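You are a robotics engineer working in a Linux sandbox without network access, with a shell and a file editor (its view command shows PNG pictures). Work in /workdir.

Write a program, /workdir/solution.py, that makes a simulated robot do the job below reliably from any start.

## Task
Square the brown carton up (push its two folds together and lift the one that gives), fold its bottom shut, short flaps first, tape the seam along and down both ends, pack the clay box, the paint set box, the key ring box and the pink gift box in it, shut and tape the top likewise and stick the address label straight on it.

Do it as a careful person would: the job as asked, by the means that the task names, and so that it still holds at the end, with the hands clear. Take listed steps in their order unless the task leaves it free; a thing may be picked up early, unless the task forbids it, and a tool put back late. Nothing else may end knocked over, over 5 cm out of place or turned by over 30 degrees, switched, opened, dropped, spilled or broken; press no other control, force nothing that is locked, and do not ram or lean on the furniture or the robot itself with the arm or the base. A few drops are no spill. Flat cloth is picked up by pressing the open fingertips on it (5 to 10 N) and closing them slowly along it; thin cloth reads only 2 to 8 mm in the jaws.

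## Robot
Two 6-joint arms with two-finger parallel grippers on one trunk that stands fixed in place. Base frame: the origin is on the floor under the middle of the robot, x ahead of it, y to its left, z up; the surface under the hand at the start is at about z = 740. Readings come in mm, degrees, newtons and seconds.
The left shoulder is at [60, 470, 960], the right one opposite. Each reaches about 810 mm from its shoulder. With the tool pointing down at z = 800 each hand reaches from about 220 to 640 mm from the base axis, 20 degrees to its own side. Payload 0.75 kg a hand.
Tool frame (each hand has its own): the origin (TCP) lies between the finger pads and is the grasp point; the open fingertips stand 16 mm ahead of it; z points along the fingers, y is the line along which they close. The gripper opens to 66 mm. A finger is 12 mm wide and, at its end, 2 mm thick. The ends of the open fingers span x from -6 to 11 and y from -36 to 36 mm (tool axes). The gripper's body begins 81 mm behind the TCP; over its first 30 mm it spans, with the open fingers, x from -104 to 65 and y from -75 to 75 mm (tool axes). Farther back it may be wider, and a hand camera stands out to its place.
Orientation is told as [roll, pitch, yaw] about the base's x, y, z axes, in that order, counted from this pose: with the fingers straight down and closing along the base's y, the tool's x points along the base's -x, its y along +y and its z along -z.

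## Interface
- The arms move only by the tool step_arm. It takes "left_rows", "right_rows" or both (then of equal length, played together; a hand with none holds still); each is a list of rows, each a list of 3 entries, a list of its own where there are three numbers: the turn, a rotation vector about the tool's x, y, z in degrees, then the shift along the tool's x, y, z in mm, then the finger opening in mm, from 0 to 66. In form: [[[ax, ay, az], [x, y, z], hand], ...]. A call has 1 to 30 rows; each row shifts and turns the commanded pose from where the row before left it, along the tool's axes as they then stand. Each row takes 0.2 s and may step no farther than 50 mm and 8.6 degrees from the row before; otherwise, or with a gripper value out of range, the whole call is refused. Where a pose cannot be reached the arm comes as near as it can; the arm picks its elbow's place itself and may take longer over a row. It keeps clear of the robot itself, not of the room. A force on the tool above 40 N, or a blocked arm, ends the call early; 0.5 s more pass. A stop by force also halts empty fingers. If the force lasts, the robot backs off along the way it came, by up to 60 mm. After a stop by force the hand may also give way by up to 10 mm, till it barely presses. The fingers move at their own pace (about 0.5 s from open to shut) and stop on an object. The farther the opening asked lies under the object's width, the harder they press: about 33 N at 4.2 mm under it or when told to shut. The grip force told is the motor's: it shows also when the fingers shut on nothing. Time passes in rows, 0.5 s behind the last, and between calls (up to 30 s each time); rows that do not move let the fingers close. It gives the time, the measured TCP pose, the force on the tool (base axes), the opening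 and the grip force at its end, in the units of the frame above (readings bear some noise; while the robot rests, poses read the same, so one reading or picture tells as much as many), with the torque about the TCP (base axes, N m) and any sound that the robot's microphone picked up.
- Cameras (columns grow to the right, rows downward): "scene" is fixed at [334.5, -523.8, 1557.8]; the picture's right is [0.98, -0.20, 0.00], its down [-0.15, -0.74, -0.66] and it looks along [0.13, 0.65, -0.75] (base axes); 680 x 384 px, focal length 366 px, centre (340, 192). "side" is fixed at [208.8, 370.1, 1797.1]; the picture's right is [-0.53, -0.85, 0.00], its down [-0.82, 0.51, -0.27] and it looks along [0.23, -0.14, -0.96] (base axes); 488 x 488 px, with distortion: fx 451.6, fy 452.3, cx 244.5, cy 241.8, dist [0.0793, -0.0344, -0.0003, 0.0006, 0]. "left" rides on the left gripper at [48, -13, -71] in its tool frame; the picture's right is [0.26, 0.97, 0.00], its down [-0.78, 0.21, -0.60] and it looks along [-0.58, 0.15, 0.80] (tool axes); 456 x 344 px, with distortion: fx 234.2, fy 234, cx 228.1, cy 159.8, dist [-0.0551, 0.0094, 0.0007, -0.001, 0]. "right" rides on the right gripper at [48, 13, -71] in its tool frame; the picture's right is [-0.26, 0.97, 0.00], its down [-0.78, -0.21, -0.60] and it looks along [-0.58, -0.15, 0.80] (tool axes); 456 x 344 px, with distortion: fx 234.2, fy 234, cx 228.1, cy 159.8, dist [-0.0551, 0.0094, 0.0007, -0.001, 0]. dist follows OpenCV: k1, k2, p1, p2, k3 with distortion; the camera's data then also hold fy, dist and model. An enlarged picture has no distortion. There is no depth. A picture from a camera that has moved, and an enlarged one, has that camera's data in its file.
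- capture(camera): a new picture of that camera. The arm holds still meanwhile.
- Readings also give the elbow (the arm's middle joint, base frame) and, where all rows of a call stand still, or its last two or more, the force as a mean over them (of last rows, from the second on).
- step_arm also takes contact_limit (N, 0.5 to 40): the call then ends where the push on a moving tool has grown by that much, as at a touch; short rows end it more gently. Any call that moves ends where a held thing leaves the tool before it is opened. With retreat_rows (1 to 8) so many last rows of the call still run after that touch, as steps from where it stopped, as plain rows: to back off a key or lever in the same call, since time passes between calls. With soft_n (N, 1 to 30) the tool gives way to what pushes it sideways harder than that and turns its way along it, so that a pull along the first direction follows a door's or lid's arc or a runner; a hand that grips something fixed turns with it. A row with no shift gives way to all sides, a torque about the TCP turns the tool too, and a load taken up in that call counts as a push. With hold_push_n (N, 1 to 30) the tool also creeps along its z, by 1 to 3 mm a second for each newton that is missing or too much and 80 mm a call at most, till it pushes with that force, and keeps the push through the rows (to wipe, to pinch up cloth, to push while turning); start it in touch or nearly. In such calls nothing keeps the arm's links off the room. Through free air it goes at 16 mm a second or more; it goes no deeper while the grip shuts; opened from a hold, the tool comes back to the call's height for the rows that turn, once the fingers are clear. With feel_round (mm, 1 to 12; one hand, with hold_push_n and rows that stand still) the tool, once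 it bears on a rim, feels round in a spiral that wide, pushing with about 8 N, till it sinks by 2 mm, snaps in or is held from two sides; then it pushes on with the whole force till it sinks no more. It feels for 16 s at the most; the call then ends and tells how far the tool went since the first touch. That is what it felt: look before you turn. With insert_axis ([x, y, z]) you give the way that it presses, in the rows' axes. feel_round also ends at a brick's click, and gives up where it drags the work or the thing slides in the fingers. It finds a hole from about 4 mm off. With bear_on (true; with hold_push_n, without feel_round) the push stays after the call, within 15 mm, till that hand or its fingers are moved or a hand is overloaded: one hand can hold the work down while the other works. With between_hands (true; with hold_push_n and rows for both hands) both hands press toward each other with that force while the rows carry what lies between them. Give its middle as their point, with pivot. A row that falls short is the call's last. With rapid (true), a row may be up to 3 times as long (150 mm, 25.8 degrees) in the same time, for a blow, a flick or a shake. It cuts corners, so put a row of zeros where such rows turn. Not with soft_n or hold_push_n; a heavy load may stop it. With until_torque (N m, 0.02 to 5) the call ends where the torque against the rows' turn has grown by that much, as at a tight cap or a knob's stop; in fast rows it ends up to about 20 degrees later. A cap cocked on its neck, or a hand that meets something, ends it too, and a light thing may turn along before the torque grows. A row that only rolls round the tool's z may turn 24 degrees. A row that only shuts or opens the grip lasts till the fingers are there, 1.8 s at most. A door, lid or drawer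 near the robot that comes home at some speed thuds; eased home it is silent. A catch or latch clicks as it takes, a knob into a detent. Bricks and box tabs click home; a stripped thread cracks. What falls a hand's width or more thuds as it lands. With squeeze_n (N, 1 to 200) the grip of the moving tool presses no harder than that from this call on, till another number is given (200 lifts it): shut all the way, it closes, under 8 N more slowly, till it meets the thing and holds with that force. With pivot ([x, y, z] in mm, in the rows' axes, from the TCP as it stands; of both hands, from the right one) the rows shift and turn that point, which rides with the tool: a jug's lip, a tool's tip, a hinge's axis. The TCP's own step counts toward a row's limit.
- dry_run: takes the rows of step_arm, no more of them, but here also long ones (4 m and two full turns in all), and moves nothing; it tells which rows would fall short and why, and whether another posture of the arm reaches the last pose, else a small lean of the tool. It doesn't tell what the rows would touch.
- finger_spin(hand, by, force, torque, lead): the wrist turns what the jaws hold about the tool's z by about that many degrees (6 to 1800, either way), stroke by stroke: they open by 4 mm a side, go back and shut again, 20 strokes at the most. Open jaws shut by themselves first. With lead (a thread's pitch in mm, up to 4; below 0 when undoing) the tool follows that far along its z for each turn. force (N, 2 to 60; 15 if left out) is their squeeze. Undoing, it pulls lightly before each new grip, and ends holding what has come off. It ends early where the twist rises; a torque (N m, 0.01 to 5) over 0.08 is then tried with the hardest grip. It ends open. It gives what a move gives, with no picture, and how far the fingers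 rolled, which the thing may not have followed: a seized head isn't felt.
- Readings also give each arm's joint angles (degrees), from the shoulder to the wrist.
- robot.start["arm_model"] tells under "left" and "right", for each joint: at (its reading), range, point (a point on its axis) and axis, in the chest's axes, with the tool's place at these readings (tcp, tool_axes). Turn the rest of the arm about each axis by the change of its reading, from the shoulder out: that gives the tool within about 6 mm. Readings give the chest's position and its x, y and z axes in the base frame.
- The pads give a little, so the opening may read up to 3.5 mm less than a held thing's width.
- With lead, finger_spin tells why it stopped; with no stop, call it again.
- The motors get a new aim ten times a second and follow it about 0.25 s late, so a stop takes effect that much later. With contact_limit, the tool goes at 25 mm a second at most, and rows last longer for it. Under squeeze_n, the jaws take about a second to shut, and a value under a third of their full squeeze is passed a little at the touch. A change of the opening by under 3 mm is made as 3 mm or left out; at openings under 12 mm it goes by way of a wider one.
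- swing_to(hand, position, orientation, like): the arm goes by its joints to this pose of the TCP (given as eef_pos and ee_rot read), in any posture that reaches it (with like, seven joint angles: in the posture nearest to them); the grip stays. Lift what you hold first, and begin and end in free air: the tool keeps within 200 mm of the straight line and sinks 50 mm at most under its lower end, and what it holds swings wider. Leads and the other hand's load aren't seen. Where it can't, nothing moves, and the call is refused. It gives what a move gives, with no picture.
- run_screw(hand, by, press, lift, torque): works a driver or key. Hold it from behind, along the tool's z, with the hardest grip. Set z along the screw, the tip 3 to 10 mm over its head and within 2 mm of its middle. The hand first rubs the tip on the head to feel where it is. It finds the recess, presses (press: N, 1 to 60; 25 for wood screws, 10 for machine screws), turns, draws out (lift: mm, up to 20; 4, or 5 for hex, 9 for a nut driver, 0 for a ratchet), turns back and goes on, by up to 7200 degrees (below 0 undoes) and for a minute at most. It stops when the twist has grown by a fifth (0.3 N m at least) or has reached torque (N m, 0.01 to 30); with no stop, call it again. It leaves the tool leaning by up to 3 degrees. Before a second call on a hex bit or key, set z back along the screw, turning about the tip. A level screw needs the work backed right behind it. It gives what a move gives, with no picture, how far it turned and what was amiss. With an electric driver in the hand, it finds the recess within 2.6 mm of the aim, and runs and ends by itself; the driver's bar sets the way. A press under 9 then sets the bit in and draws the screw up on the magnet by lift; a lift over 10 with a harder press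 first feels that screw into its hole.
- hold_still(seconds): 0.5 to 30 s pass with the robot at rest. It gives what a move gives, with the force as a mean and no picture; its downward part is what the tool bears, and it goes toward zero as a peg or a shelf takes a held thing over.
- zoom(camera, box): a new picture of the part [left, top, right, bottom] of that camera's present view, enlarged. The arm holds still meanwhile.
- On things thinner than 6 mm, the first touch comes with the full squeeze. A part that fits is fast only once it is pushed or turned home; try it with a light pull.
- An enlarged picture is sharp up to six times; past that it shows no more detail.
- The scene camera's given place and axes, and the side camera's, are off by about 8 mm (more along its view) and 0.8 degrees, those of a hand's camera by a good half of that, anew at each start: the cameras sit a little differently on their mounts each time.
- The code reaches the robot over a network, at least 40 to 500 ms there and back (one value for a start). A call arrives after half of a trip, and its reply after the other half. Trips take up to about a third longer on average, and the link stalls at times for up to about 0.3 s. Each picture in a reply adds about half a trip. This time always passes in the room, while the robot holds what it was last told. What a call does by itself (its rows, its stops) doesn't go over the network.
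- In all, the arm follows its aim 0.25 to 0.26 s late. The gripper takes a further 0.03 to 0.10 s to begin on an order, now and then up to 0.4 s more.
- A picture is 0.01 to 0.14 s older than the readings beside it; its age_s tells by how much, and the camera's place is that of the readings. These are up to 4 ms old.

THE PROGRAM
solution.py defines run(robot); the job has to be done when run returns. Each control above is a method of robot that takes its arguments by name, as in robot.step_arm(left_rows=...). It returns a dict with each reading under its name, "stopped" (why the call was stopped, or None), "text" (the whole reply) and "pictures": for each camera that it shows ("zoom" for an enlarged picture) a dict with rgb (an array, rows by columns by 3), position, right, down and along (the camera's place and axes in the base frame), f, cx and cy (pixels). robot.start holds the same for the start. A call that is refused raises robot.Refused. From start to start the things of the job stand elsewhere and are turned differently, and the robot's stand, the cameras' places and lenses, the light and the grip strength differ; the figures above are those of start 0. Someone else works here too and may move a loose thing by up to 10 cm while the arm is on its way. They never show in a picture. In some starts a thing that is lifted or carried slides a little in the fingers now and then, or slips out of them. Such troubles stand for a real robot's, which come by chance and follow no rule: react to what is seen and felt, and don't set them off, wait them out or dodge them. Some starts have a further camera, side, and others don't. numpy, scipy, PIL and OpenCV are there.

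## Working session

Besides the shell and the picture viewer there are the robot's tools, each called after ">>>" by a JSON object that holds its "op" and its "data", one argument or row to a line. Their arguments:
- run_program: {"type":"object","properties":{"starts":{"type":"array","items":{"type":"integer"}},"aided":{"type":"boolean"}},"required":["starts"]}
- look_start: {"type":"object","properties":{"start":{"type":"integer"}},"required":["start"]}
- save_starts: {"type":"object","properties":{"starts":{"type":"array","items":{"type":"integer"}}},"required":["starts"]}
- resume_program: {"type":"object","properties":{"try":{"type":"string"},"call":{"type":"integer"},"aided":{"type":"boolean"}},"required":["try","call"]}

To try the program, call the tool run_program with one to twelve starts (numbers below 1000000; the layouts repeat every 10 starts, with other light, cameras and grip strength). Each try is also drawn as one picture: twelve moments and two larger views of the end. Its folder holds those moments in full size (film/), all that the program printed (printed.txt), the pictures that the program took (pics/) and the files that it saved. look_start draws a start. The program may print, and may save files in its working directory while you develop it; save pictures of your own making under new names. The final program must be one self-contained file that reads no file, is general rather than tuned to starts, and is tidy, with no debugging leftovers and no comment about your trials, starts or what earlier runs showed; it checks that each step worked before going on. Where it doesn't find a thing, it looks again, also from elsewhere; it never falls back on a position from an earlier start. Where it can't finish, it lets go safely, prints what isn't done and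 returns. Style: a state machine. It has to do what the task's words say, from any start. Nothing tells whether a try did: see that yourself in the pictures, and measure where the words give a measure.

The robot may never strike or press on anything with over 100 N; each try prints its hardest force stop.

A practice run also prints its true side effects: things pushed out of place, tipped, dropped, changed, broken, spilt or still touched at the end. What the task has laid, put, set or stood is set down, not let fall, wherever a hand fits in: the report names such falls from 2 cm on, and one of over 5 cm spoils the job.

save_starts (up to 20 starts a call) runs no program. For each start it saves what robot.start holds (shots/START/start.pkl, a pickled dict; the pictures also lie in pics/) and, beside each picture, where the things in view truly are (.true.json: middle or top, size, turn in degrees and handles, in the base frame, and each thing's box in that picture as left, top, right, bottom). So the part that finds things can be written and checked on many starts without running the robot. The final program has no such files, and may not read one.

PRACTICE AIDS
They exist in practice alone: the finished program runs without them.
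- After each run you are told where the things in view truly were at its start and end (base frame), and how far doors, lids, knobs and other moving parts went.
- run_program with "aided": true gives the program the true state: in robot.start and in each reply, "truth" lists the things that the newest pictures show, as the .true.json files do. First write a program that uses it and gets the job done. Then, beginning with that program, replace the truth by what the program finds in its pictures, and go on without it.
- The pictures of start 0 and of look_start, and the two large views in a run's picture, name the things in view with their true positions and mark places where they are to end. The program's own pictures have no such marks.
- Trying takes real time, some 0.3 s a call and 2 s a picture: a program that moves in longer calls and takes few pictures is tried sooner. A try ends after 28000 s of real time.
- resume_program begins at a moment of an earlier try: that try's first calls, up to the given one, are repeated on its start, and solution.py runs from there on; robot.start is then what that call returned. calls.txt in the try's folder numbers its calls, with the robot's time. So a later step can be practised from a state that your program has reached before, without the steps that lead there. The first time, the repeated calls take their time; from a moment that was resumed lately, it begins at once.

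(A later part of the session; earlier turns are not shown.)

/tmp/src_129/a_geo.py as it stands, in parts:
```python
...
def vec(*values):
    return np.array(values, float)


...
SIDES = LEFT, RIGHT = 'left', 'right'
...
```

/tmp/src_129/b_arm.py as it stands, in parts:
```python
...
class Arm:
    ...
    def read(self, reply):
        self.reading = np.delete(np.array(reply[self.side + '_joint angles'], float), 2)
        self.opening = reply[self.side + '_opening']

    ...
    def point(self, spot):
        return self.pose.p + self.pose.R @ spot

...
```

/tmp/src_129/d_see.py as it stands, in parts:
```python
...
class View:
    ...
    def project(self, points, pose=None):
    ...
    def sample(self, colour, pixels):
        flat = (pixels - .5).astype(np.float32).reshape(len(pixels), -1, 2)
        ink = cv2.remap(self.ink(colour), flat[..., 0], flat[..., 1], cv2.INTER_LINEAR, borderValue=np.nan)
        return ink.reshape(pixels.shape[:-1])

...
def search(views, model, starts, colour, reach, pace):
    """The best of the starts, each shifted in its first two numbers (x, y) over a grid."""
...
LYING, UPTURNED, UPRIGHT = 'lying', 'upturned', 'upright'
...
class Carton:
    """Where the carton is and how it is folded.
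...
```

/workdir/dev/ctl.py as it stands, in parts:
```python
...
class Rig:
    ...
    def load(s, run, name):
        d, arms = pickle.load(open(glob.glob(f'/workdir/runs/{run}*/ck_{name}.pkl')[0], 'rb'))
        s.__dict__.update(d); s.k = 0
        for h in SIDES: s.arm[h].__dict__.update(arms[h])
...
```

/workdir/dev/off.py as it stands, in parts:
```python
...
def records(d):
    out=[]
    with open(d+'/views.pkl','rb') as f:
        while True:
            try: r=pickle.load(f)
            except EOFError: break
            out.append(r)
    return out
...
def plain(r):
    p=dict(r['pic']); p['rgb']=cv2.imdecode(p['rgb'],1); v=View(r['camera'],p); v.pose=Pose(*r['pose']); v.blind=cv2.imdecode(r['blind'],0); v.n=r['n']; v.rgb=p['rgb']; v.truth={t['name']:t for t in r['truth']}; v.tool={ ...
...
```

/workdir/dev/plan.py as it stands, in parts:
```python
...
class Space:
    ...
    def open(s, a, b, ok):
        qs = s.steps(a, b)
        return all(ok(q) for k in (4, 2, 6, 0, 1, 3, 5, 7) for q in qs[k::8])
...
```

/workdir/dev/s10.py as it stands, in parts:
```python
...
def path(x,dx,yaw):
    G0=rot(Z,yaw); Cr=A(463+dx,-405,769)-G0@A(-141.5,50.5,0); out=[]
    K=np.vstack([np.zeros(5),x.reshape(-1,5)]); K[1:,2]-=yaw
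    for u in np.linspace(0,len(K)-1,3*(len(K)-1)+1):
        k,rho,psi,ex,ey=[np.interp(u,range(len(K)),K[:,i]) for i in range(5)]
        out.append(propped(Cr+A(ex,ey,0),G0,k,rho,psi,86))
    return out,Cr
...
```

View /workdir/pics/m.png

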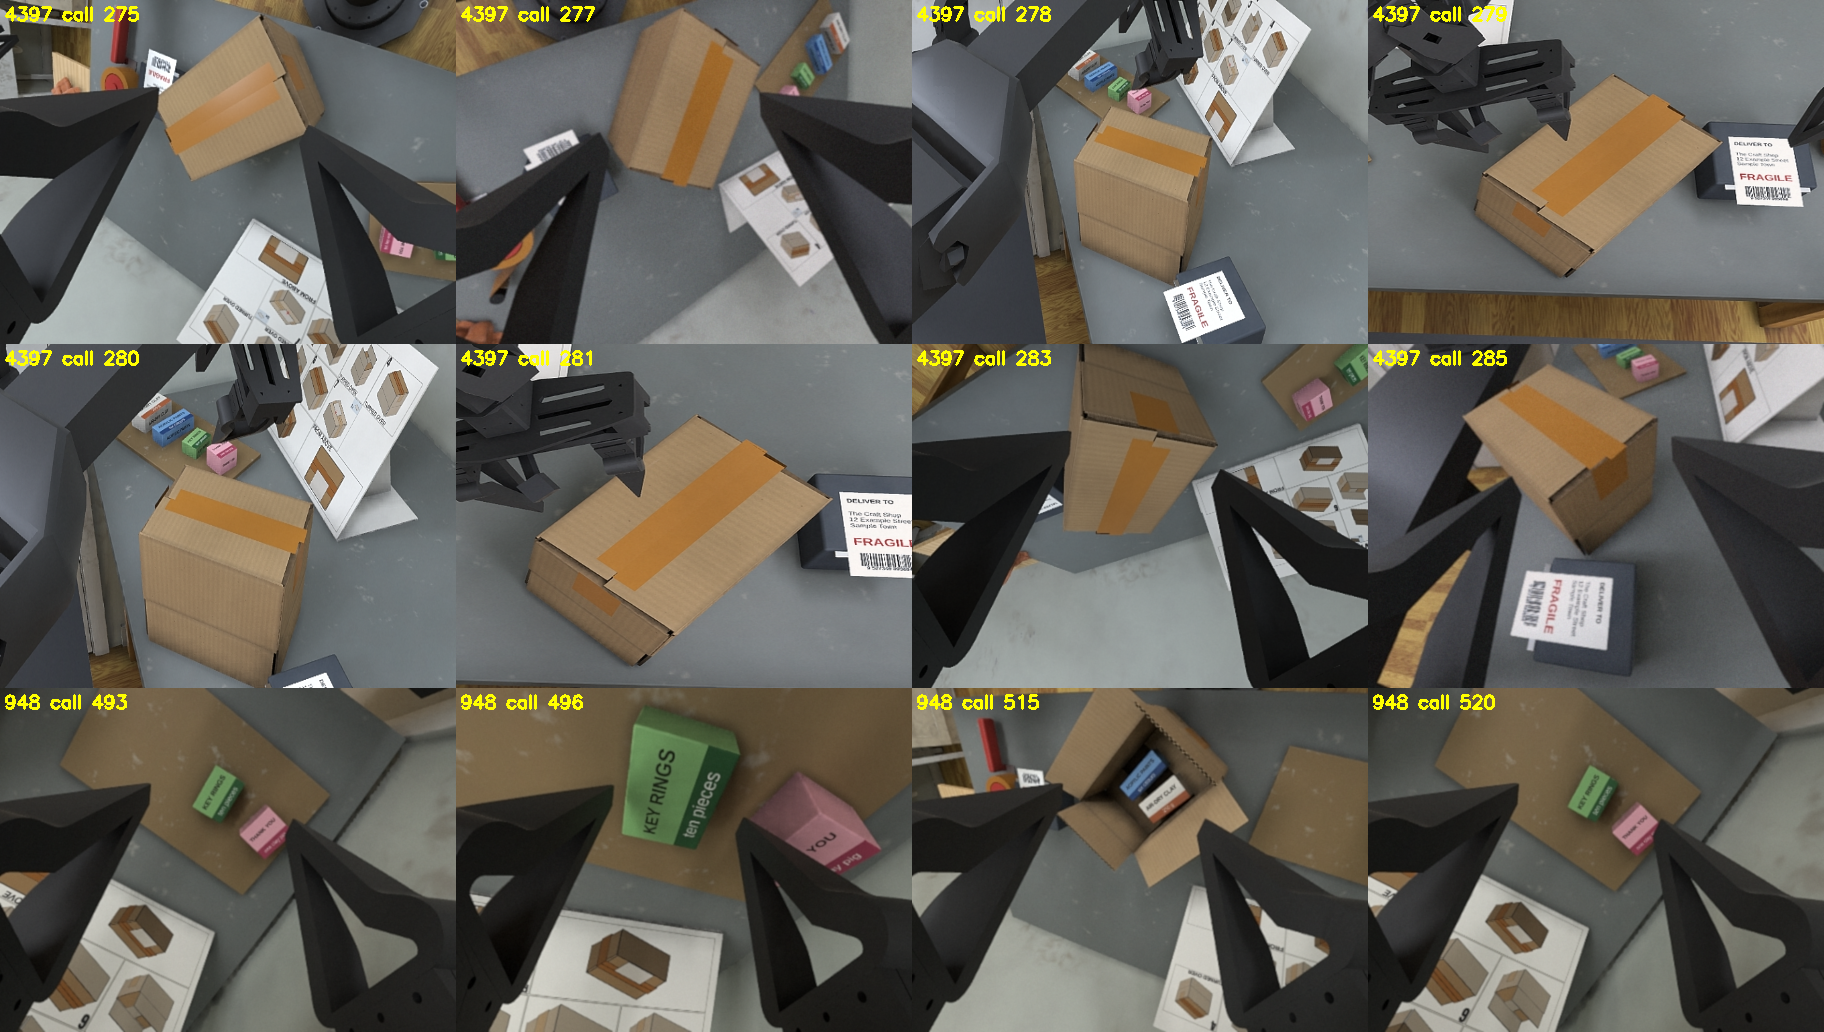

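```bash
cd /workdir; sed -n '/def tape_gaps/,/def inspect_tape/p' dev/src/g_job.py; grep -n "def tape_cover\|def tape_shows\|def taped\|def amber\|def tape" dev/src/*.py; sed -n '/def roll(/,/def tape_seam/p' dev/src/g_job.py; sed -n '/def settle/,/^    def [a-z]/p' dev/src/*.py; ls /tmp/*.py | tr '\n' ' '
```

```text
    def tape_gaps(self):
        """How many spots along the seam and down the ends lack tape, which is warmer in colour than the card."""
        carton, gaps = self.see_carton(self.carton.folded(100, 45, 100, 45)), 0

        def warmer(view, spots):
            across = spots[:, None] + np.outer((-12, -7, 7, 12, -48, -40, 40, 48), carton.w)
            warm = view.sample(warmth, view.project(across))
            warm = warm[np.isfinite(warm).all(1)]
            return warm[:, :4].mean(1) - np.median(warm[:, 4:], 1)

        views = self.close_ups(carton.point(0, 0, carton.top), 400)
        spots = [(carton.point(s, 0, carton.top), Z) for s in np.linspace(-100, 100, 12)]
        for side, end in zip(SIDES, (1, -1)):
            wall = carton.point(113.5 * end, 0, carton.top - np.arange(14., 49)[:, None])
            spots += [(spot, carton.t * end) for spot in wall[::17]]
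            bearing = heading(carton.t * end - carton.w * .6)
            for view in self.look(side, carton.point(85 * end, 0, carton.top - 10), bearing, 45, 270):
                views.append(view)
                excess = warmer(view, wall)
                gaps += len(excess) > 0 and excess.min() < .65 * np.median(excess)
        for spot, out in spots:
            excess = [e for view in views if unit(view.pose.p - spot) @ out > .25 for e in warmer(view, spot[None])]
            gaps += bool(excess) and max(excess) < .05
        return gaps

    def inspect_tape(self):
dev/src/d_see.py:314:def amber(view):
dev/src/g_job.py:504:    def tape_first_end(self):
dev/src/g_job.py:514:    def tape_seam(self):
dev/src/g_job.py:533:    def tape_last_end(self):
dev/src/g_job.py:561:    def tape_gaps(self):
    def roll(self, *stops, step=6, turn=2.5):
        self.move(RIGHT, *[taping(self.carton, self.grasp, *stop) for stop in stops], step=step, turn=turn)
        check(16 < self.right.opening < 32, 'the tape gun has left the hand')

    def roller_height(self):
        return self.right.point(self.right.spot)[2] - self.carton.top

    def see_grasp(self, view, under_way=True):
        """Measure how the gun sits in the hand: much as before, unless it has slipped.

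        Once taping is under way, the tape at the roller hides how far the gun has slid."""
        hand, before, slide = self.right.pose, self.grasp._replace(give=0), .1 if under_way else 8

        def model(x):
            gun = Grasp(*x).gun
            return posed(HANDLE_AND_TAPE, hand.p + hand.R @ gun.p, hand.R @ gun.R)

        def fitted(start, sink):
            return fit([view], model, start, (5.5, slide, sink, .1), amber, (45, 28, 16, 9, 5, 3, 3), step=4)

        result = fitted(before, slide / 2)
        if result.share < .5:
            slipped = [fitted(before._replace(slant=slant, deep=deep), 6) for slant in (75, 90) for deep in (-11, 8)]
            result = max(result, *slipped, key=lambda other: other.share + .12 * (other is result))
        check(result.share > .35, 'the tape gun is not to be seen in the hand')
        self.hold_gun(Grasp(*result.x[:3]))

    def see_seam(self, first=-100):
        """Find the dark line between the flaps in a picture of the left hand, which looks along it."""
        view, carton = self.picture(LEFT), self.carton
        s, w = first + np.arange(0, 121, 6.), np.arange(-30, 30.1, .5)
        light = view.sample(brightness, view.project(carton.point(s[:, None, None], w[:, None], carton.top)))
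        light = np.nan_to_num(light, nan=255) / np.median(np.nan_to_num(light, nan=255), 1)[:, None]
        dark = light.min(1) < .75
        if dark.sum() > 10:
            line, misses = np.polyfit(s[dark], w[light.argmin(1)][dark], 1, full=True)[:2]
            if misses < dark.sum():
                self.expect(Carton(carton.stance, *carton.point(0, line[1], 0)[:2],
                                   carton.heading - heading((1, line[0])), *carton.numbers[3:]))
        return view

    def gun_path(self, place, grasp, lift):
        """The way to rear the gun up, from the heading nearest to its own with which the wrist can take it."""
        for yaw in np.arange(place[2], place[2] - 25, -1):
            path = propping((*place[:2], yaw), self.home, grasp, lift)
            if all(self.right.postures(pose, 1, 4) for pose in path):
                return path
        raise Unreachable('the hand cannot turn to the tape gun')

    def fetch_gun(self):
        """Take the gun by its handle, rear it up and bend the wrist for taping."""
        self.find(GUN, RIGHT, self.place[GUN], 130)
        path = self.gun_path(self.place[GUN], PICK, 1)
        pick = path[0].having(jaw=44)
        check(clearance(pick, [self.obstacles[LABEL]]) > -2, 'the tape gun lies too near the label feeder')
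        self.go(RIGHT, pick.shifted(Z * 70))
        self.move(RIGHT, pick, step=8)
        self.settle(RIGHT)
        self.grip(RIGHT, 0)
        check(18 < self.right.opening < 25, 'the handle is not between the fingers')
        del self.obstacles[GUN]
        self.right.load = (.4, NIP)
        self.move(RIGHT, *path[1:], step=12)
        self.hold_gun(Grasp())
        self.shift(RIGHT, Z * 60, step=12)
        self.play({RIGHT: joint_path(self.right, [self.right.posture, GUN_UP, GATES[1]], 0, 30, 5)})
        self.swing(RIGHT, GATES[-1])
        return self.tape_first_end

    def carry_gun(self, *stop):
        q = self.right.solve(taping(self.carton, self.grasp, *stop), GATES[-1])
        self.play({RIGHT: joint_path(self.right, [self.right.posture, q], 0, 30, 5)})

    def press_wall(self, end, leans, zigzag, spare):
        """Press the tape on to an end wall at these heights; at the spare ones if the last three drew no tape."""
        inward, s, sag, rips = -self.carton.t * end, 124, 0, Counter()
        asides = np.append(np.resize((-5, 5), len(zigzag))[::-1], np.zeros(len(spare))) + end + 1

        def press(*stops, step=3):
            lean = np.interp(height, (-47, -13), leans) * end
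            self.roll(*[((s + off) * end, height + sag, lean, inward * push, 0, aside) for off, push in stops],
                      step=step, turn=2)
            rips[height] += self.heard('rip') and not self.heard('snap')
            self.hold_gun(self.grasp._replace(give=-end * np.interp(self.right.opening - self.snug, *GIVING)))

        height, aside = zigzag[0], 0
        press((19, 0), step=8)
        for height, aside in zip(zigzag + spare, asides):
            if height in spare and any(rips[spot] for spot in zigzag[-3:] + spare):
                break
            press((6, 0), (1, 2))
            for _ in range(5):
                sag = np.clip(sag - .6 * (self.roller_height() - height), -10, 12)
                press((0, WALL_PUSH))
                lacking = WALL_PUSH - self.right.pressing(inward)
                s = np.clip(s - 1.5 * lacking, 116, 132)
                if lacking < .5 and abs(self.roller_height() - height) < 4:
                    break
            self.shift(RIGHT, -inward * 6)
        self.shift(RIGHT, Z * 4 - inward * 8)
        self.hold_gun(self.grasp._replace(give=0))
        check(any(rips.values()) or self.carton.stance in self.taped, 'no tape came off on an end wall')

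    def rear_gun(self):
        """Bring the gun upright from the first end. If the arm stalls so far out, it must at least come nearer."""
        elbow = self.right.q[2]
        try:
            self.roll((-140, 14, -50, ZERO, -6), step=3)
            self.roll((-135, 32, -25, ZERO, -10), (-110, 34, 0, ZERO, -10))
        except Stopped:
            check(self.right.q[2] > elbow + .5, 'the arm cannot lift the tape gun')
            return False
        return True

    def tape_first_end(self):
        """Start the tape low on the right end wall, and take it up over the edge."""
        self.carry_gun(-160, 40, -20)
        self.snug = self.right.opening
        self.see_grasp(self.see_seam(), under_way=False)
        self.press_wall(-1, (54, 62), (-50, -46, -41, -34, -27, -20, -13), (-23, -16))
        while not self.rear_gun():
            self.move(LEFT, seam_holder(self.carton, 0, 2, 24), step=3)
        return self.tape_seam

    def tape_seam(self):
    def settle(self, *sides, within=1.2):
        """Take up what is left between aim and reading while the hands are in free air."""
        for _ in range(3):
            astray = [self.arm[side] for side in sides if norm(self.arm[side].pose.p - self.arm[side].aim.p) > within]
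            if not astray:
                return
            for arm in astray:
                error = arm.posture - arm.q
                off = np.abs(error) > vec(.08, .1, .1, .25, .25, .5)
                arm.bias[off] += .8 * error[off]
                arm.way[off] = np.sign(error[off])
            self.play({arm.side: [arm.aim] for arm in astray})


# ------------------------------------------------------------------------------------------------------------- planning

TABLE = 740.
STAND = Block((0, 0, 435), (400, 1400, 800))
ROOM = [Block((1000, 0, TABLE - 40), (1600, 1600, 80)), STAND,
        Block((755, 350, 873), (230, 420, 270)), Block((500, 780, 1000), (2000, 260, 2000))]


def lattice(low, high, step=14):
    """Points on the edges of a block."""
    ticks = [np.linspace(a, b, int((b - a) / step) + 2) for a, b in zip(low, high)]
    points = np.stack(np.meshgrid(*ticks), -1).reshape(-1, 3)
    return points[((points == low) | (points == high)).sum(1) >= 2]


FINGER = np.array([(x, y, 16 - length) for length in (0, 8, 16, 26, 36, 48, 61, 74, 88) for k in [min(1, length / 62)]
                   for x in np.linspace(-6 - 20 * k, 6 + 28 * k, 3) for y in (0, 2 + 27 * k)])
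PALM = np.vstack([lattice((-30, -76, -100), (22, 76, -72)), lattice((-104, -27, -135), (-30, 27, -88)),
                  lattice((38, -25, -87), (62, 25, -61)), lattice((-35, -35, -225), (38, 35, -100), 22)])


def fingers(jaw):
    return [(FINGER + Y * jaw / 2) * vec(1, sign, 1) for sign in (1, -1)]


def clearance(pose, blocks, behind=0):
    """Least distance of the blocks from the hand, leaving out the first `behind` mm of the fingers."""
    points = np.vstack(fingers(pose.jaw) + [PALM])
    points = points[points[:, 2] <= 16 - behind] @ pose.R.T + pose.p
    return min(block.distance(points).min() for block in blocks)


def arm_balls(side, q, jaw, held):
    """Centres and radii of balls that wrap an arm and what it holds, and its wrist."""
    _, elbow, wrist, R = chain(side, q)
    hand = [(2 * k, sign * (jaw / 2 + 1 + 4.2 * k), 12 - 19 * k, 7 + 7.5 * k)
            for sign in (-1, 1) for k in (0, .5, 1, 1.7, 2.4, 3.2)]
    hand += [(-4, y, -88, 29) for y in (-56, -28, 0, 28, 56)] + [(0, 0, z, 44) for z in (-125, -165, -205)]
    hand += [(-80, 0, -112, 36), (-48, 0, -108, 33), (50, -10, -74, 22), (50, 10, -74, 22)]
    hand = np.vstack([hand, held])
    links = np.vstack([np.linspace(wrist, elbow, 8)[1:], np.linspace(elbow, SHOULDER[side], 7)[1:-1]])
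    centres = np.vstack([(hand[:, :3] + Z * HAND) @ R.T + wrist, links])
    return centres, np.append(hand[:, 3], np.full(len(links), 42.)), wrist


class Space:
    """The joint space of one arm among blocks and the other arm."""

    def __init__(self, arm, other, blocks, jaw):
        self.arm, self.jaw = arm, jaw
        self.other = arm_balls(other.side, other.posture, other.jaw, other.held)
        self.centres, self.turns, self.halves = (np.array([getattr(b, k) for b in blocks])
                                                 for k in ('centre', 'R', 'half'))

    def room(self, q):
/tmp/a.py /tmp/ck.py /tmp/cmp.py /tmp/crease.py /tmp/dabs.py /tmp/e.py /tmp/e1.py /tmp/e2.py /tmp/ends.py /tmp/extra.py /tmp/f1.py /tmp/g1.py /tmp/g2.py /tmp/g3.py /tmp/g4.py /tmp/g5.py /tmp/g6.py /tmp/gap2.py /tmp/inbox.py /tmp/inbox2.py /tmp/inbox3.py /tmp/k.py /tmp/k2.py /tmp/offs.py /tmp/p1.py /tmp/p2.py /tmp/p3.py /tmp/prof.py /tmp/prof2.py /tmp/putclear.py /tmp/puts.py /tmp/q.py /tmp/reach.py /tmp/rips.py /tmp/scan1.py /tmp/sl.py /tmp/sub.py /tmp/t.py /tmp/two.py /tmp/v1.py /tmp/v2.py /tmp/verify.py /tmp/x.py /tmp/x_block.py /tmp/x_centre.py /tmp/x_retape.py 
```

```bash
cd /workdir; cat /tmp/prof2.py; echo -----; cat /tmp/gap2.py | head -60; echo -----; cat dev/off.py | head -60; echo ----; cat dev/wrap2.py | head -70; cat /tmp/x_retape.py; grep -n "def warmth" -A6 dev/src/d_see.py
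```

```text
exec(open('/workdir/dev/off.py').read())
import re
strips=[]
downs=np.arange(4,70,1.)
for d in sorted(glob.glob('/workdir/runs/1[12][016]_start*')):
    if not os.path.exists(d+'/views.pkl'): continue
    R=[r for r in records(d) if r['state']=='inspect_tape']
    L=open(d+'/log.txt').read().split('\n')
    gl=[i for i,l in enumerate(L) if ' gaps ' in l and 'FAILED' not in l]
    for gi in gl:
        n=int(L[gi].split()[0])
        ln=[l for l in L[:gi] if re.match(r'\d+ +fit \d+ \[',l)][-1]
        x=[float(a) for a in re.search(r'\[([^\]]*)\]',ln).group(1).split()]
        stance=UPRIGHT if any('STATE flip' in l for l in L[:gi]) else UPTURNED
        pass
        c=Carton(stance,*x); V=[plain(r) for r in R if n-4<=r['n']<=n and r['camera'] in SIDES][-2:]
        out=[]
        for v,end in zip(V,(1,-1)):
            P=c.point(113.5*end,vec(-12,-7,7,12,-48,-40,40,48)[None,:,None],c.top-downs[:,None,None])
            w=v.sample(warmth,v.project(P)); ex=w[:,:4].mean(1)-np.median(w[:,4:],1)
            m=(downs>=14)&(downs<=48); k=np.nanargmin(np.where(m,ex,9))
            out.append('@%d med %.2f r %.2f'%(downs[k],np.nanmedian(ex[m]),ex[k]/np.nanmedian(ex[m])))
        print(d[14:].ljust(13),'T' if stance==UPRIGHT else 'B',L[gi].split()[-1],' | '.join(out))
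-----
exec(open('/workdir/dev/off.py').read())
import re,warnings
warnings.simplefilter('error',RuntimeWarning)
n_ok=0
for d in sorted(glob.glob('/workdir/runs/1[12][016]_start*')):
    if not os.path.exists(d+'/views.pkl'): continue
    R=[r for r in records(d) if r['state']=='inspect_tape']
    L=open(d+'/log.txt').read().split('\n')
    for gi in [i for i,l in enumerate(L) if ' gaps ' in l and 'FAILED' not in l]:
        n=int(L[gi].split()[0])
        ln=[l for l in L[:gi] if re.match(r'\d+ +fit \d+ \[',l)][-1]
        x=[float(a) for a in re.search(r'\[([^\]]*)\]',ln).group(1).split()]
        stance=UPRIGHT if any('STATE flip' in l for l in L[:gi]) else UPTURNED
        c=Carton(stance,*x); n0=int(ln.split()[0]); Rs=[r for r in R if n0<r['n']<=n]
        V=[plain(r) for r in Rs if r['camera'] in SIDES][-2:]; C=[plain(r) for r in Rs if r['camera'] not in SIDES]
        class J: 
            carton=c
            see_carton=lambda s,*a:c
            close_ups=lambda s,*a:list(C)
            look=lambda s,side,*a:[V[SIDES.index(side)]]
        g=Job.tape_gaps(J())
        if g or int(L[gi].split()[-1]): print(d[14:],stance,'was',L[gi].split()[-1],'now',g,len(C))
        else: n_ok+=1
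print(n_ok); print(np.median(np.zeros((0,4)),1), np.zeros((0,4)).mean(1))
-----
"""offline helpers: load a run's recorded views"""
import glob,pickle,time,sys,itertools,os,json
exec(''.join(open(f).read() for f in sorted(glob.glob('/workdir/dev/src/[a-y]_*.py'))))
np.set_printoptions(precision=2,suppress=True,linewidth=200)
def records(d):
    out=[]
    with open(d+'/views.pkl','rb') as f:
        while True:
            try: r=pickle.load(f)
            except EOFError: break
            out.append(r)
    return out
def rundir(run,st): return glob.glob(f'/workdir/runs/{run:03d}_start{st}')[0]
def rig_of(d):
    class Rb: start=pickle.load(open(d+'/start.pkl','rb'))
    return Rig(Rb)
def view_of(g,r):
    p=dict(r['pic']); p['rgb']=cv2.imdecode(p['rgb'],1)
    for a in g.arm.values(): a.read(r['reply'])
    v=g.prepared(View(r['camera'],p)); v.rgb=p['rgb']; v.n=r['n']; v.truth={t['name']:t for t in r['truth']}; return v
def draw(v,shapes=(),pts=(),blind=True,scale=1,step=4):
    im=np.dstack([v.light*3*c for c in (v.blue,v.green,v.red)]).clip(0,255).astype(np.uint8)
    if blind: im[v.blind>0,0]=160
    im=cv2.resize(im,None,fx=scale,fy=scale,interpolation=cv2.INTER_CUBIC)
    cols=[(0,255,0),(255,0,255),(0,255,255),(255,255,0),(0,0,255)]
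    for i,sh in enumerate(shapes):
        w,wh,o=outline(sh,v.pose.p,step)
        for u in v.project(points_of(sh,w,wh))*scale:
            if np.abs(u).max()<1e4: cv2.circle(im,(int(u[0]),int(u[1])),0 if scale<1.5 else 1,cols[i%5],-1)
    for p in pts:
        u=v.project(np.asarray(p,float))*scale; cv2.drawMarker(im,(int(u[0]),int(u[1])),(0,0,255),0,8,1)
    cv2.putText(im,f'{getattr(v,"n","")} {v.camera}',(3,12),0,.45,(0,255,255),1)
    return im
def mosaic(ims,cols,w=456,path='/workdir/pics/m.png'):
    ims=[cv2.resize(im,(w,int(im.shape[0]*w/im.shape[1])),interpolation=cv2.INTER_AREA) for im in ims]; rows=[]
    for i in range(0,len(ims),cols):
        r=ims[i:i+cols]; h=max(x.shape[0] for x in r)
        rows.append(np.hstack([np.pad(x,((0,h-x.shape[0]),(0,0),(0,0))) for x in r]+[np.zeros((h,w,3),np.uint8)]*(cols-len(r))))
    cv2.imwrite(path,np.vstack(rows))
STARTS=list(range(10))+[15,18]
def calibrated(st,run=89):
    d=rundir(run,st); g=rig_of(d); R=records(d); fn=f'/tmp/cal_{run}_{st}.pkl'
    if not os.path.exists(fn):
        V=[view_of(g,r) for r in R if r['state']=='cal']
        T={t['name']:t for r in R for t in r['truth']}['brown carton']
        x0=vec(*T['centre'][:2],T['yaw']+180,2); f=g.fit_errors(V,x0+vec(12,-15,1,0)); print(st,f.x[:3]-x0[:3],round(f.share,2),f.count,g.left.seat,g.right.seat)
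        pickle.dump((g.camera_error,{h:(g.arm[h].offset,g.arm[h].seat) for h in SIDES},f.x[:3]),open(fn,'wb'))
    g.camera_error,off,g.x=pickle.load(open(fn,'rb'))
    for h in SIDES: g.arm[h].offset,g.arm[h].seat=off[h]
    g.T={t['name']:t for r in R for t in r['truth']}
    return g,R
def truth_block(t): 
    s=vec(*t['size']); return posed([solid(-s/2,s/2)],vec(*t['centre']),rot(Z,t['yaw']))
BOXN=['clay box','paint set box','key ring box','pink gift box']
def plain(r):
    p=dict(r['pic']); p['rgb']=cv2.imdecode(p['rgb'],1); v=View(r['camera'],p); v.pose=Pose(*r['pose']); v.blind=cv2.imdecode(r['blind'],0); v.n=r['n']; v.rgb=p['rgb']; v.truth={t['name']:t for t in r['truth']}; v.tool={h:Pose(*x) for h,x in r['tool'].items()}; v.reply=r['reply']; v.state=r['state']; return v
def true_grasp(v):
    t=v.truth['red tape gun']; hand=v.tool[RIGHT]; u=hand.R.T@(vec(*t['centre'])-vec(*t['handles'][0]))
    sl=math.degrees(math.atan2(u[0],u[2])); give=math.degrees(math.atan2(-u[1],math.hypot(u[0],u[2])))-10.25
    G=Grasp(sl,0,0,give).gun.R; nip=G.T@(NIP-(hand.R.T@(vec(*t['centre'])-hand.p)-G@vec(48.5,17,0)))
----

# ---- development driver ----
def _cart(c): return np.round(c.numbers, 1)
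def _truth(*names):
    out = []
    for t in _D['seen']:
        n = t['name']
        if n == 'brown carton': out.append(f"C{t['centre']} y{t['yaw']} t{t['tilt']}")
        elif n.startswith('brown carton') and t.get('now'): out.append(''.join(w[0] for w in n.replace('back', 'Back').split()[2:])+'=%d' % t['now'])
        elif any(k in n for k in names) and 'centre' in t: out.append(f"{n[:9]}{t['centre']} y{t.get('yaw')} t{t.get('tilt')}")
    return ' '.join(out)
_fit = fit
def fit(views, model, x, *a, **k):
    r = _fit(views, model, x, *a, **k); log('   fit', len(views), r.x[:8], 'doubt', r.doubt[:4], 'share %.2f' % r.share, r.count); return r
_see = Job.see_carton
def _dev_see(s, *a, **k):
    try: return _see(s, *a, **k)
    finally: log('   truth', _truth())
Job.see_carton = _dev_see
_note = Job.note
def _dev_note(s, name, x):
    t = _D['truth'].get({GUN: 'red tape gun', BOARD: 'order ware board'}.get(name, name), {}); log('   note', name, x, t.get('centre'), t.get('yaw')); return _note(s, name, x)
Job.note = _dev_note
_part = Job.part_walls
def _dev_part(s):
    try: _part(s)
    finally: log('   table_error', s.table_error)
Job.part_walls = _dev_part
_play = Arms.play
SLOW = {}
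def _dev_play(s, paths, **k):
    n = SLOW.get(_D['state']); f = sys._getframe(1)
    if n and f.f_code.co_name != 'go_posture' and not k:
        count = max(map(len, paths.values()))
        for i in range(0, count, n):
            _dev_play1(s, {h: p[min(i, len(p)-1):i+n] for h, p in paths.items()})
            for cam in s.fixed: s.picture(cam) if cam == 'scene' else None
            log('      ', _truth()); s.close_ups(s.carton.block.centre+Z*80, 420)
    else: _dev_play1(s, paths, **k)
def _dev_play1(s, paths, **k):
    try: return _play(s, paths, **k)
    finally:
        f = sys._getframe(1); names = []
        while f and f.f_code.co_name not in (_D['state'], 'part_walls', 'press_wall', 'fold_long_flaps'): names.append(f.f_code.co_name); f = f.f_back
        if 'go_posture' not in names:
            log('  L%d' % (f.f_lineno if f else 0), *['%s e%s o%.1f F%s q%s' % (h[0], (s.arm[h].pose.p-s.arm[h].aim.p), s.arm[h].opening, np.round(s.reply[h+'_force']).astype(int), s.arm[h].q[[2, 4]].round().astype(int)) for h in paths])
Arms.play = _dev_play

STATES = 'calibrate survey slide square stand_up true_up crease realign shut fetch_gun tape_first_end tape_seam tape_last_end return_gun inspect_tape flip spread take_box put_box inspect_box fetch_label see_label lay_label press_label recover'.split()
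_gaps = Job.tape_gaps
def _dev_gaps(s):
    g = _gaps(s); log('   gaps', g); return g
Job.tape_gaps = _dev_gaps
def _save(job, state):
    d = {k: (('M', v.__name__) if isinstance(v, types.MethodType) else v) for k, v in job.__dict__.items() if k not in ('robot', 'reply', 'fixed')}
    pickle.dump((d, state, {k: v for k, v in _D.items() if k != 'pic'}), open('ck_%d_%s_%.1f.pkl' % (_D['n'], state, _D['t']), 'wb'))
def _begin(robot):
    if robot.start.get('time_s', 0) > 0:
        job = Job.__new__(Job); job.robot = robot; job.reply = robot.start; job.__dict__.update({k: v for k, v in Job(type('R', (), dict(start=pickle.load(open(glob.glob('/workdir/runs/*/start.pkl')[0], 'rb'))))).__dict__.items() if k not in ('robot', 'reply')})
        fs = [f for f in sorted(glob.glob('/workdir/runs/*/ck_*_*.pkl'), key=os.path.getmtime) if abs(float(f.split('_')[-1][:-4])-robot.start['time_s']) < 4]
        def _miss(f):
            try: a = pickle.load(open(f, 'rb'))[0]['arm']
            except Exception: return 1e9
            return sum(np.abs(a[h].reading-np.delete(robot.start[h+'_joint angles'], 2)).sum() for h in SIDES)+abs(float(f.split('_')[-1][:-4])-robot.start['time_s'])*.3
        fs = sorted(fs, key=lambda f: -_miss(f))
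        d, state, D = pickle.load(open(fs[-1], 'rb')); _D.update(D); log('resumed', fs[-1])
        job.__dict__.update({k: getattr(job, v[1]) if isinstance(v, tuple) and len(v) == 2 and isinstance(v[0], str) and v[0] == 'M' else v for k, v in d.items()})
        if 'fixed' not in d: job.fixed = {n: View(n, p) for n, p in pickle.load(open(_D['start'], 'rb'))['pictures'].items() if n not in SIDES}
        else: _D['start'] = sorted(glob.glob('/workdir/runs/*_' + os.path.dirname(fs[-1]).split('_')[-1] + '/start.pkl'))[-1]
        if 'packed' in d: job.unpacked = [b for b in BOXES if b not in d['packed']]
MAXFAIL=7
STOP='fetch_label'
_g2=Job.tape_gaps
def _forced(s):
    g=_g2(s)
    if s.carton.stance==UPRIGHT and not _D.get('forced'):
        _D['forced']=1; return 1
    return g
Job.tape_gaps=_forced
310:def warmth(view):
311-    return np.where(view.light < 22, np.nan, view.red - view.blue)
312-
313-
314-def amber(view):
315-    return ramp(warmth(view), .23, .31)
316-
```

```bash
cd /workdir; cat > /tmp/seamprof.py <<'E'
exec(open('/workdir/dev/off.py').read())
import re
S=np.arange(-125,126,1.)
data=[]
for d in sorted(glob.glob('/workdir/runs/1[12]?_start*')):
    if not os.path.exists(d+'/views.pkl') or not os.path.exists(d+'/log.txt'): continue
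    R=[r for r in records(d) if r['state']=='inspect_tape']
    L=open(d+'/log.txt').read().split('\n')
    for gi in [i for i,l in enumerate(L) if ' gaps ' in l and 'FAILED' not in l]:
        n=int(L[gi].split()[0])
        ln=[l for l in L[:gi] if re.match(r'\d+ +fit \d+ \[',l)][-1]
        x=[float(a) for a in re.search(r'\[([^\]]*)\]',ln).group(1).split()]
        if len(x)<8: continue
        stance=UPRIGHT if any('STATE flip' in l or 'STATE take_box' in l for l in L[:gi]) else UPTURNED
        c=Carton(stance,*x); n0=int(ln.split()[0]); Rs=[r for r in R if n0<r['n']<=n]
        V=[r for r in Rs if r['camera'] in SIDES][-2:]; C=[r for r in Rs if r['camera'] not in SIDES]
        if len(V)<2: continue
        data.append((d[14:],stance,x,int(L[gi].split()[-1]),V,C))
pickle.dump(data,open('/tmp/seamdata.pkl','wb'))
rows=[]
for name,stance,x,g,V,C in data:
    c=Carton(stance,*x); strip=[]
    for r in V:
        v=plain(r)
        P=c.point(S[:,None,None],vec(-12,-7,7,12,-48,-40,40,48)[None,:,None],c.top)
        w=v.sample(warmth,v.project(P)); strip.append(w[:,:4].mean(1)-np.median(w[:,4:],1))
    im=np.hstack([np.repeat(np.nan_to_num(s/np.nanmedian(s[30:-30]),nan=0)[None],9,0) for s in strip])
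    im=cv2.resize((im*170).clip(0,255).astype(np.uint8),None,fx=1.4,fy=1,interpolation=cv2.INTER_NEAREST)
    lab=np.zeros((9,130),np.uint8); cv2.putText(lab,f"{name.replace('start','')} {'T' if stance==UPRIGHT else 'B'} g{g}",(0,8),0,.33,255,1)
    rows.append(np.hstack([lab,im]))
print(len(rows))
h=(len(rows)+1)//2; rows+= [np.zeros_like(rows[0])]*(2*h-len(rows))
cv2.imwrite('/workdir/pics/m.png',np.hstack([np.vstack(rows[:h]),np.vstack(rows[h:])]))
E
timeout 560 python3 -W ignore /tmp/seamprof.py
```

```text
151
```

View /workdir/pics/m.png

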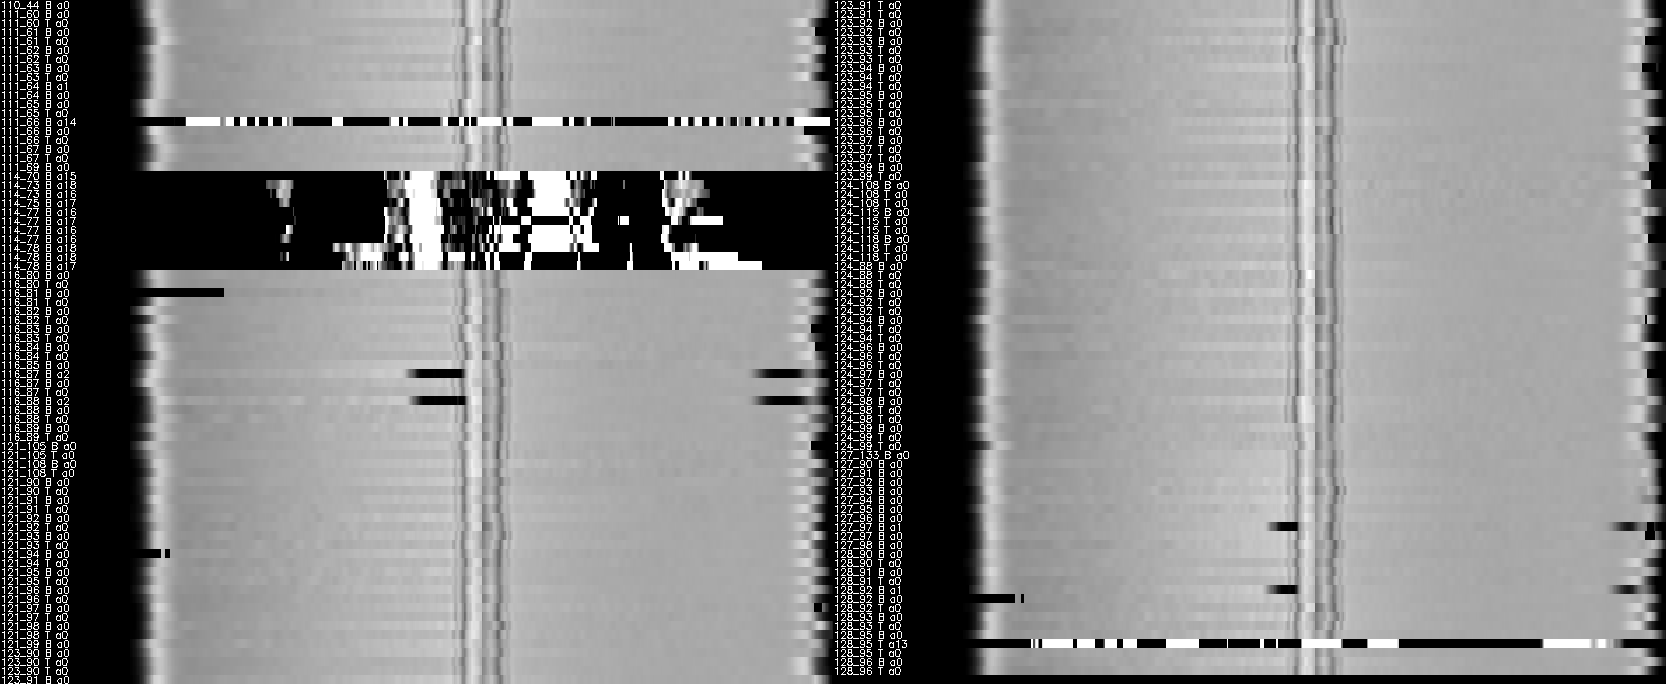

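```bash
cd /workdir; cat > /tmp/seam2.py <<'E'
exec(open('/workdir/dev/off.py').read())
data=pickle.load(open('/tmp/seamdata.pkl','rb'))
res=[]
for name,stance,x,g,V,C in data:
    if g>5: continue
    c=Carton(stance,*x); out=[]
    for r,end in zip(V,(1,-1)):
        v=plain(r)
        for S in (np.arange(0,107,2.),):
            P=c.point(end*S[:,None,None],vec(-12,-7,7,12,-48,-40,40,48)[None,:,None],c.top)
            w=v.sample(warmth,v.project(P)); w=w[np.isfinite(w).all(1)]; e=w[:,:4].mean(1)-np.median(w[:,4:],1)
            out.append(e.min()/np.median(e))
    res.append((min(out),name,stance,g,np.round(out,2)))
res.sort(key=lambda r:r[0])
for r in res[:10]: print(r[1:])
print(len(res))
E
python3 -W ignore /tmp/seam2.py; for d in runs/127_start9? runs/128_start9?; do echo "$d $(grep -m1 ' gaps ' $d/log.txt | awk '{print $NF}') | $(awk '/STATE tape_seam/{f=1} /STATE tape_last_end/{if(f)exit} f' $d/log.txt | grep ' r e' | sed -n '3,4p' | sed 's/^[0-9]* *//' | tr '\n' '|') $(awk '/STATE tape_seam/{f=1} /STATE tape_last_end/{if(f)exit} f' $d/log.txt | grep ' fit ' | tail -1 | cut -c1-50)"; done
```

```text
('116_start87', 'upturned', 2, array([-0.06,  0.96], dtype=float32))
('127_start97', 'upturned', 1, array([-0.05,  0.94], dtype=float32))
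('116_start88', 'upturned', 2, array([-0.03,  0.96], dtype=float32))
('128_start92', 'upturned', 1, array([-0.03,  0.97], dtype=float32))
('123_start97', 'upright', 0, array([0.84, 0.96], dtype=float32))
('127_start93', 'upturned', 0, array([0.91, 0.85], dtype=float32))
('123_start93', 'upturned', 0, array([0.91, 0.87], dtype=float32))
('124_start115', 'upright', 0, array([0.95, 0.87], dtype=float32))
('124_start96', 'upturned', 0, array([0.88, 0.96], dtype=float32))
('121_start92', 'upturned', 0, array([0.88, 0.95], dtype=float32))
138
runs/127_start90 0 | L1744 r e[ 2.8 -0.2 -0.6] o21.7 F[-1 -7  4] q[ 98 -30]|L1745 r e[-0.3 -0.5  0.3] o21.7 F[ -1 -10   0] q[ 95 -37]| 201    fit 1 [82.2 -4.4 -7.4  0. ] doubt [0.1 0.1 
runs/127_start91 0 | L1744 r e[ 2.1 -0.4 -1.2] o21.7 F[ 0 -9  3] q[ 97 -32]|L1745 r e[-1.5 -0.3  0.4] o21.7 F[ -1 -10   0] q[ 94 -38]| 200    fit 1 [ 83.6  -5.9 -10.    0. ] doubt [0.1 
runs/127_start92 0 | L1744 r e[2.6 0.3 1. ] o21.7 F[-1 -8  6] q[ 98 -33]|L1745 r e[ 0.2 -0.3  1.1] o21.7 F[ -1 -10   0] q[ 95 -39]| 202    fit 1 [84.6 -5.7 -8.1  0. ] doubt [0.1 0.1 
runs/127_start93 0 | L1744 r e[ 6.1 -1.5 -2.4] o21.7 F[-1 -9  2] q[101 -28]|L1745 r e[ 3.5 -0.  -0.4] o21.7 F[ -1 -10   0] q[ 98 -35]| 201    fit 1 [ 82.5  -8.8 -13.1   0. ] doubt [0.1 
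runs/127_start94 0 | L1744 r e[ 4.5 -2.1 -2. ] o21.8 F[ 0 -8  4] q[ 95 -33]|L1745 r e[ 0.5 -2.  -0.7] o21.8 F[ -1 -11  -2] q[ 92 -40]| 221    fit 1 [ 83.   -7.2 -11.2   0. ] doubt [0.1 
runs/127_start95 0 | L1744 r e[ 0.1 -0.6 -2. ] o21.6 F[-1 -8  3] q[ 98 -31]|L1745 r e[ 1.  -3.1 -1.4] o21.6 F[  0 -11   0] q[ 94 -39]| 208    fit 1 [ 82.8  -7.2 -12.7   0. ] doubt [0.1 
runs/127_start96 0 | L1744 r e[ 3.5 -1.7 -1.9] o22.0 F[ 0 -7  4] q[100 -32]|L1745 r e[-0.2 -1.4  0.2] o22.0 F[ -1 -10   0] q[ 96 -39]| 200    fit 1 [84.6 -5.2 -8.6  0. ] doubt [0.1 0.1 
runs/127_start97 1 | L1744 r e[ 3.5 -0.4 -6. ] o22.5 F[ -1 -10   1] q[ 98 -31]|L1745 r e[ 1.6 -1.1 -1.8] o22.0 F[ -1 -11  -2] q[ 95 -38]| 202    fit 1 [ 82.   -4.  -10.9   0. ] doubt [0.1 
runs/127_start98 0 | L1744 r e[ 4.2 -1.7 -1.6] o21.8 F[ 0 -6  5] q[100 -30]|L1745 r e[ 0.3 -1.3 -0. ] o21.8 F[ -1 -10  -1] q[ 99 -36]| 202    fit 1 [ 84.8  -5.7 -11.5   0. ] doubt [0.1 
runs/128_start90 0 | L1734 r e[ 4.5 -2.4 -0.9] o21.7 F[-1 -8  4] q[ 98 -31]|L1735 r e[ 1.5 -2.8  1.5] o21.7 F[-1 -9  1] q[ 95 -38]| 204    fit 1 [83.1 -4.2 -9.7  0. ] doubt [0.1 0.1 
runs/128_start91 0 | L1734 r e[ 3.4 -1.   0.3] o21.7 F[ 0 -8  4] q[ 99 -31]|L1735 r e[-0.5 -0.5  0.4] o21.7 F[ -1 -11  -1] q[ 96 -38]| 201    fit 1 [83.9 -4.  -9.3  0. ] doubt [0.1 0.1 
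runs/128_start92 1 | L1734 r e[ 2.6 -1.4 -0. ] o21.7 F[ 0 -7  5] q[100 -33]|L1735 r e[-0.4 -2.4  1.8] o21.7 F[ -1 -10   0] q[ 97 -40]| 199    fit 1 [85.1 -7.5 -8.5  0. ] doubt [0.1 0.1 
runs/128_start93 0 | L1734 r e[ 4.  -1.3 -1.9] o21.7 F[ 1 -9  3] q[101 -30]|L1735 r e[ 0.5 -1.6 -1.5] o21.7 F[ -1 -11   0] q[ 99 -37]| 204    fit 1 [ 84.2 -11.2 -12.4   0. ] doubt [0.1 
runs/128_start95 0 | L1734 r e[-1.3  2.4 -1.5] o21.6 F[-2 -8  4] q[101 -32]|L1735 r e[ 1.7 -0.6  0.1] o21.6 F[ -1 -10  -2] q[ 98 -38]| 214    fit 1 [84.5 -6.6 -9.3  0. ] doubt [0.1 0.1 
runs/128_start96 0 | L1734 r e[ 4.5 -3.1 -0.8] o22.0 F[ 0 -8  4] q[ 97 -32]|L1735 r e[ 0.3 -2.   0.9] o22.0 F[ -2 -11  -1] q[ 93 -39]| 202    fit 1 [ 83.4  -5.3 -10.2   0. ] doubt [0.1 
```

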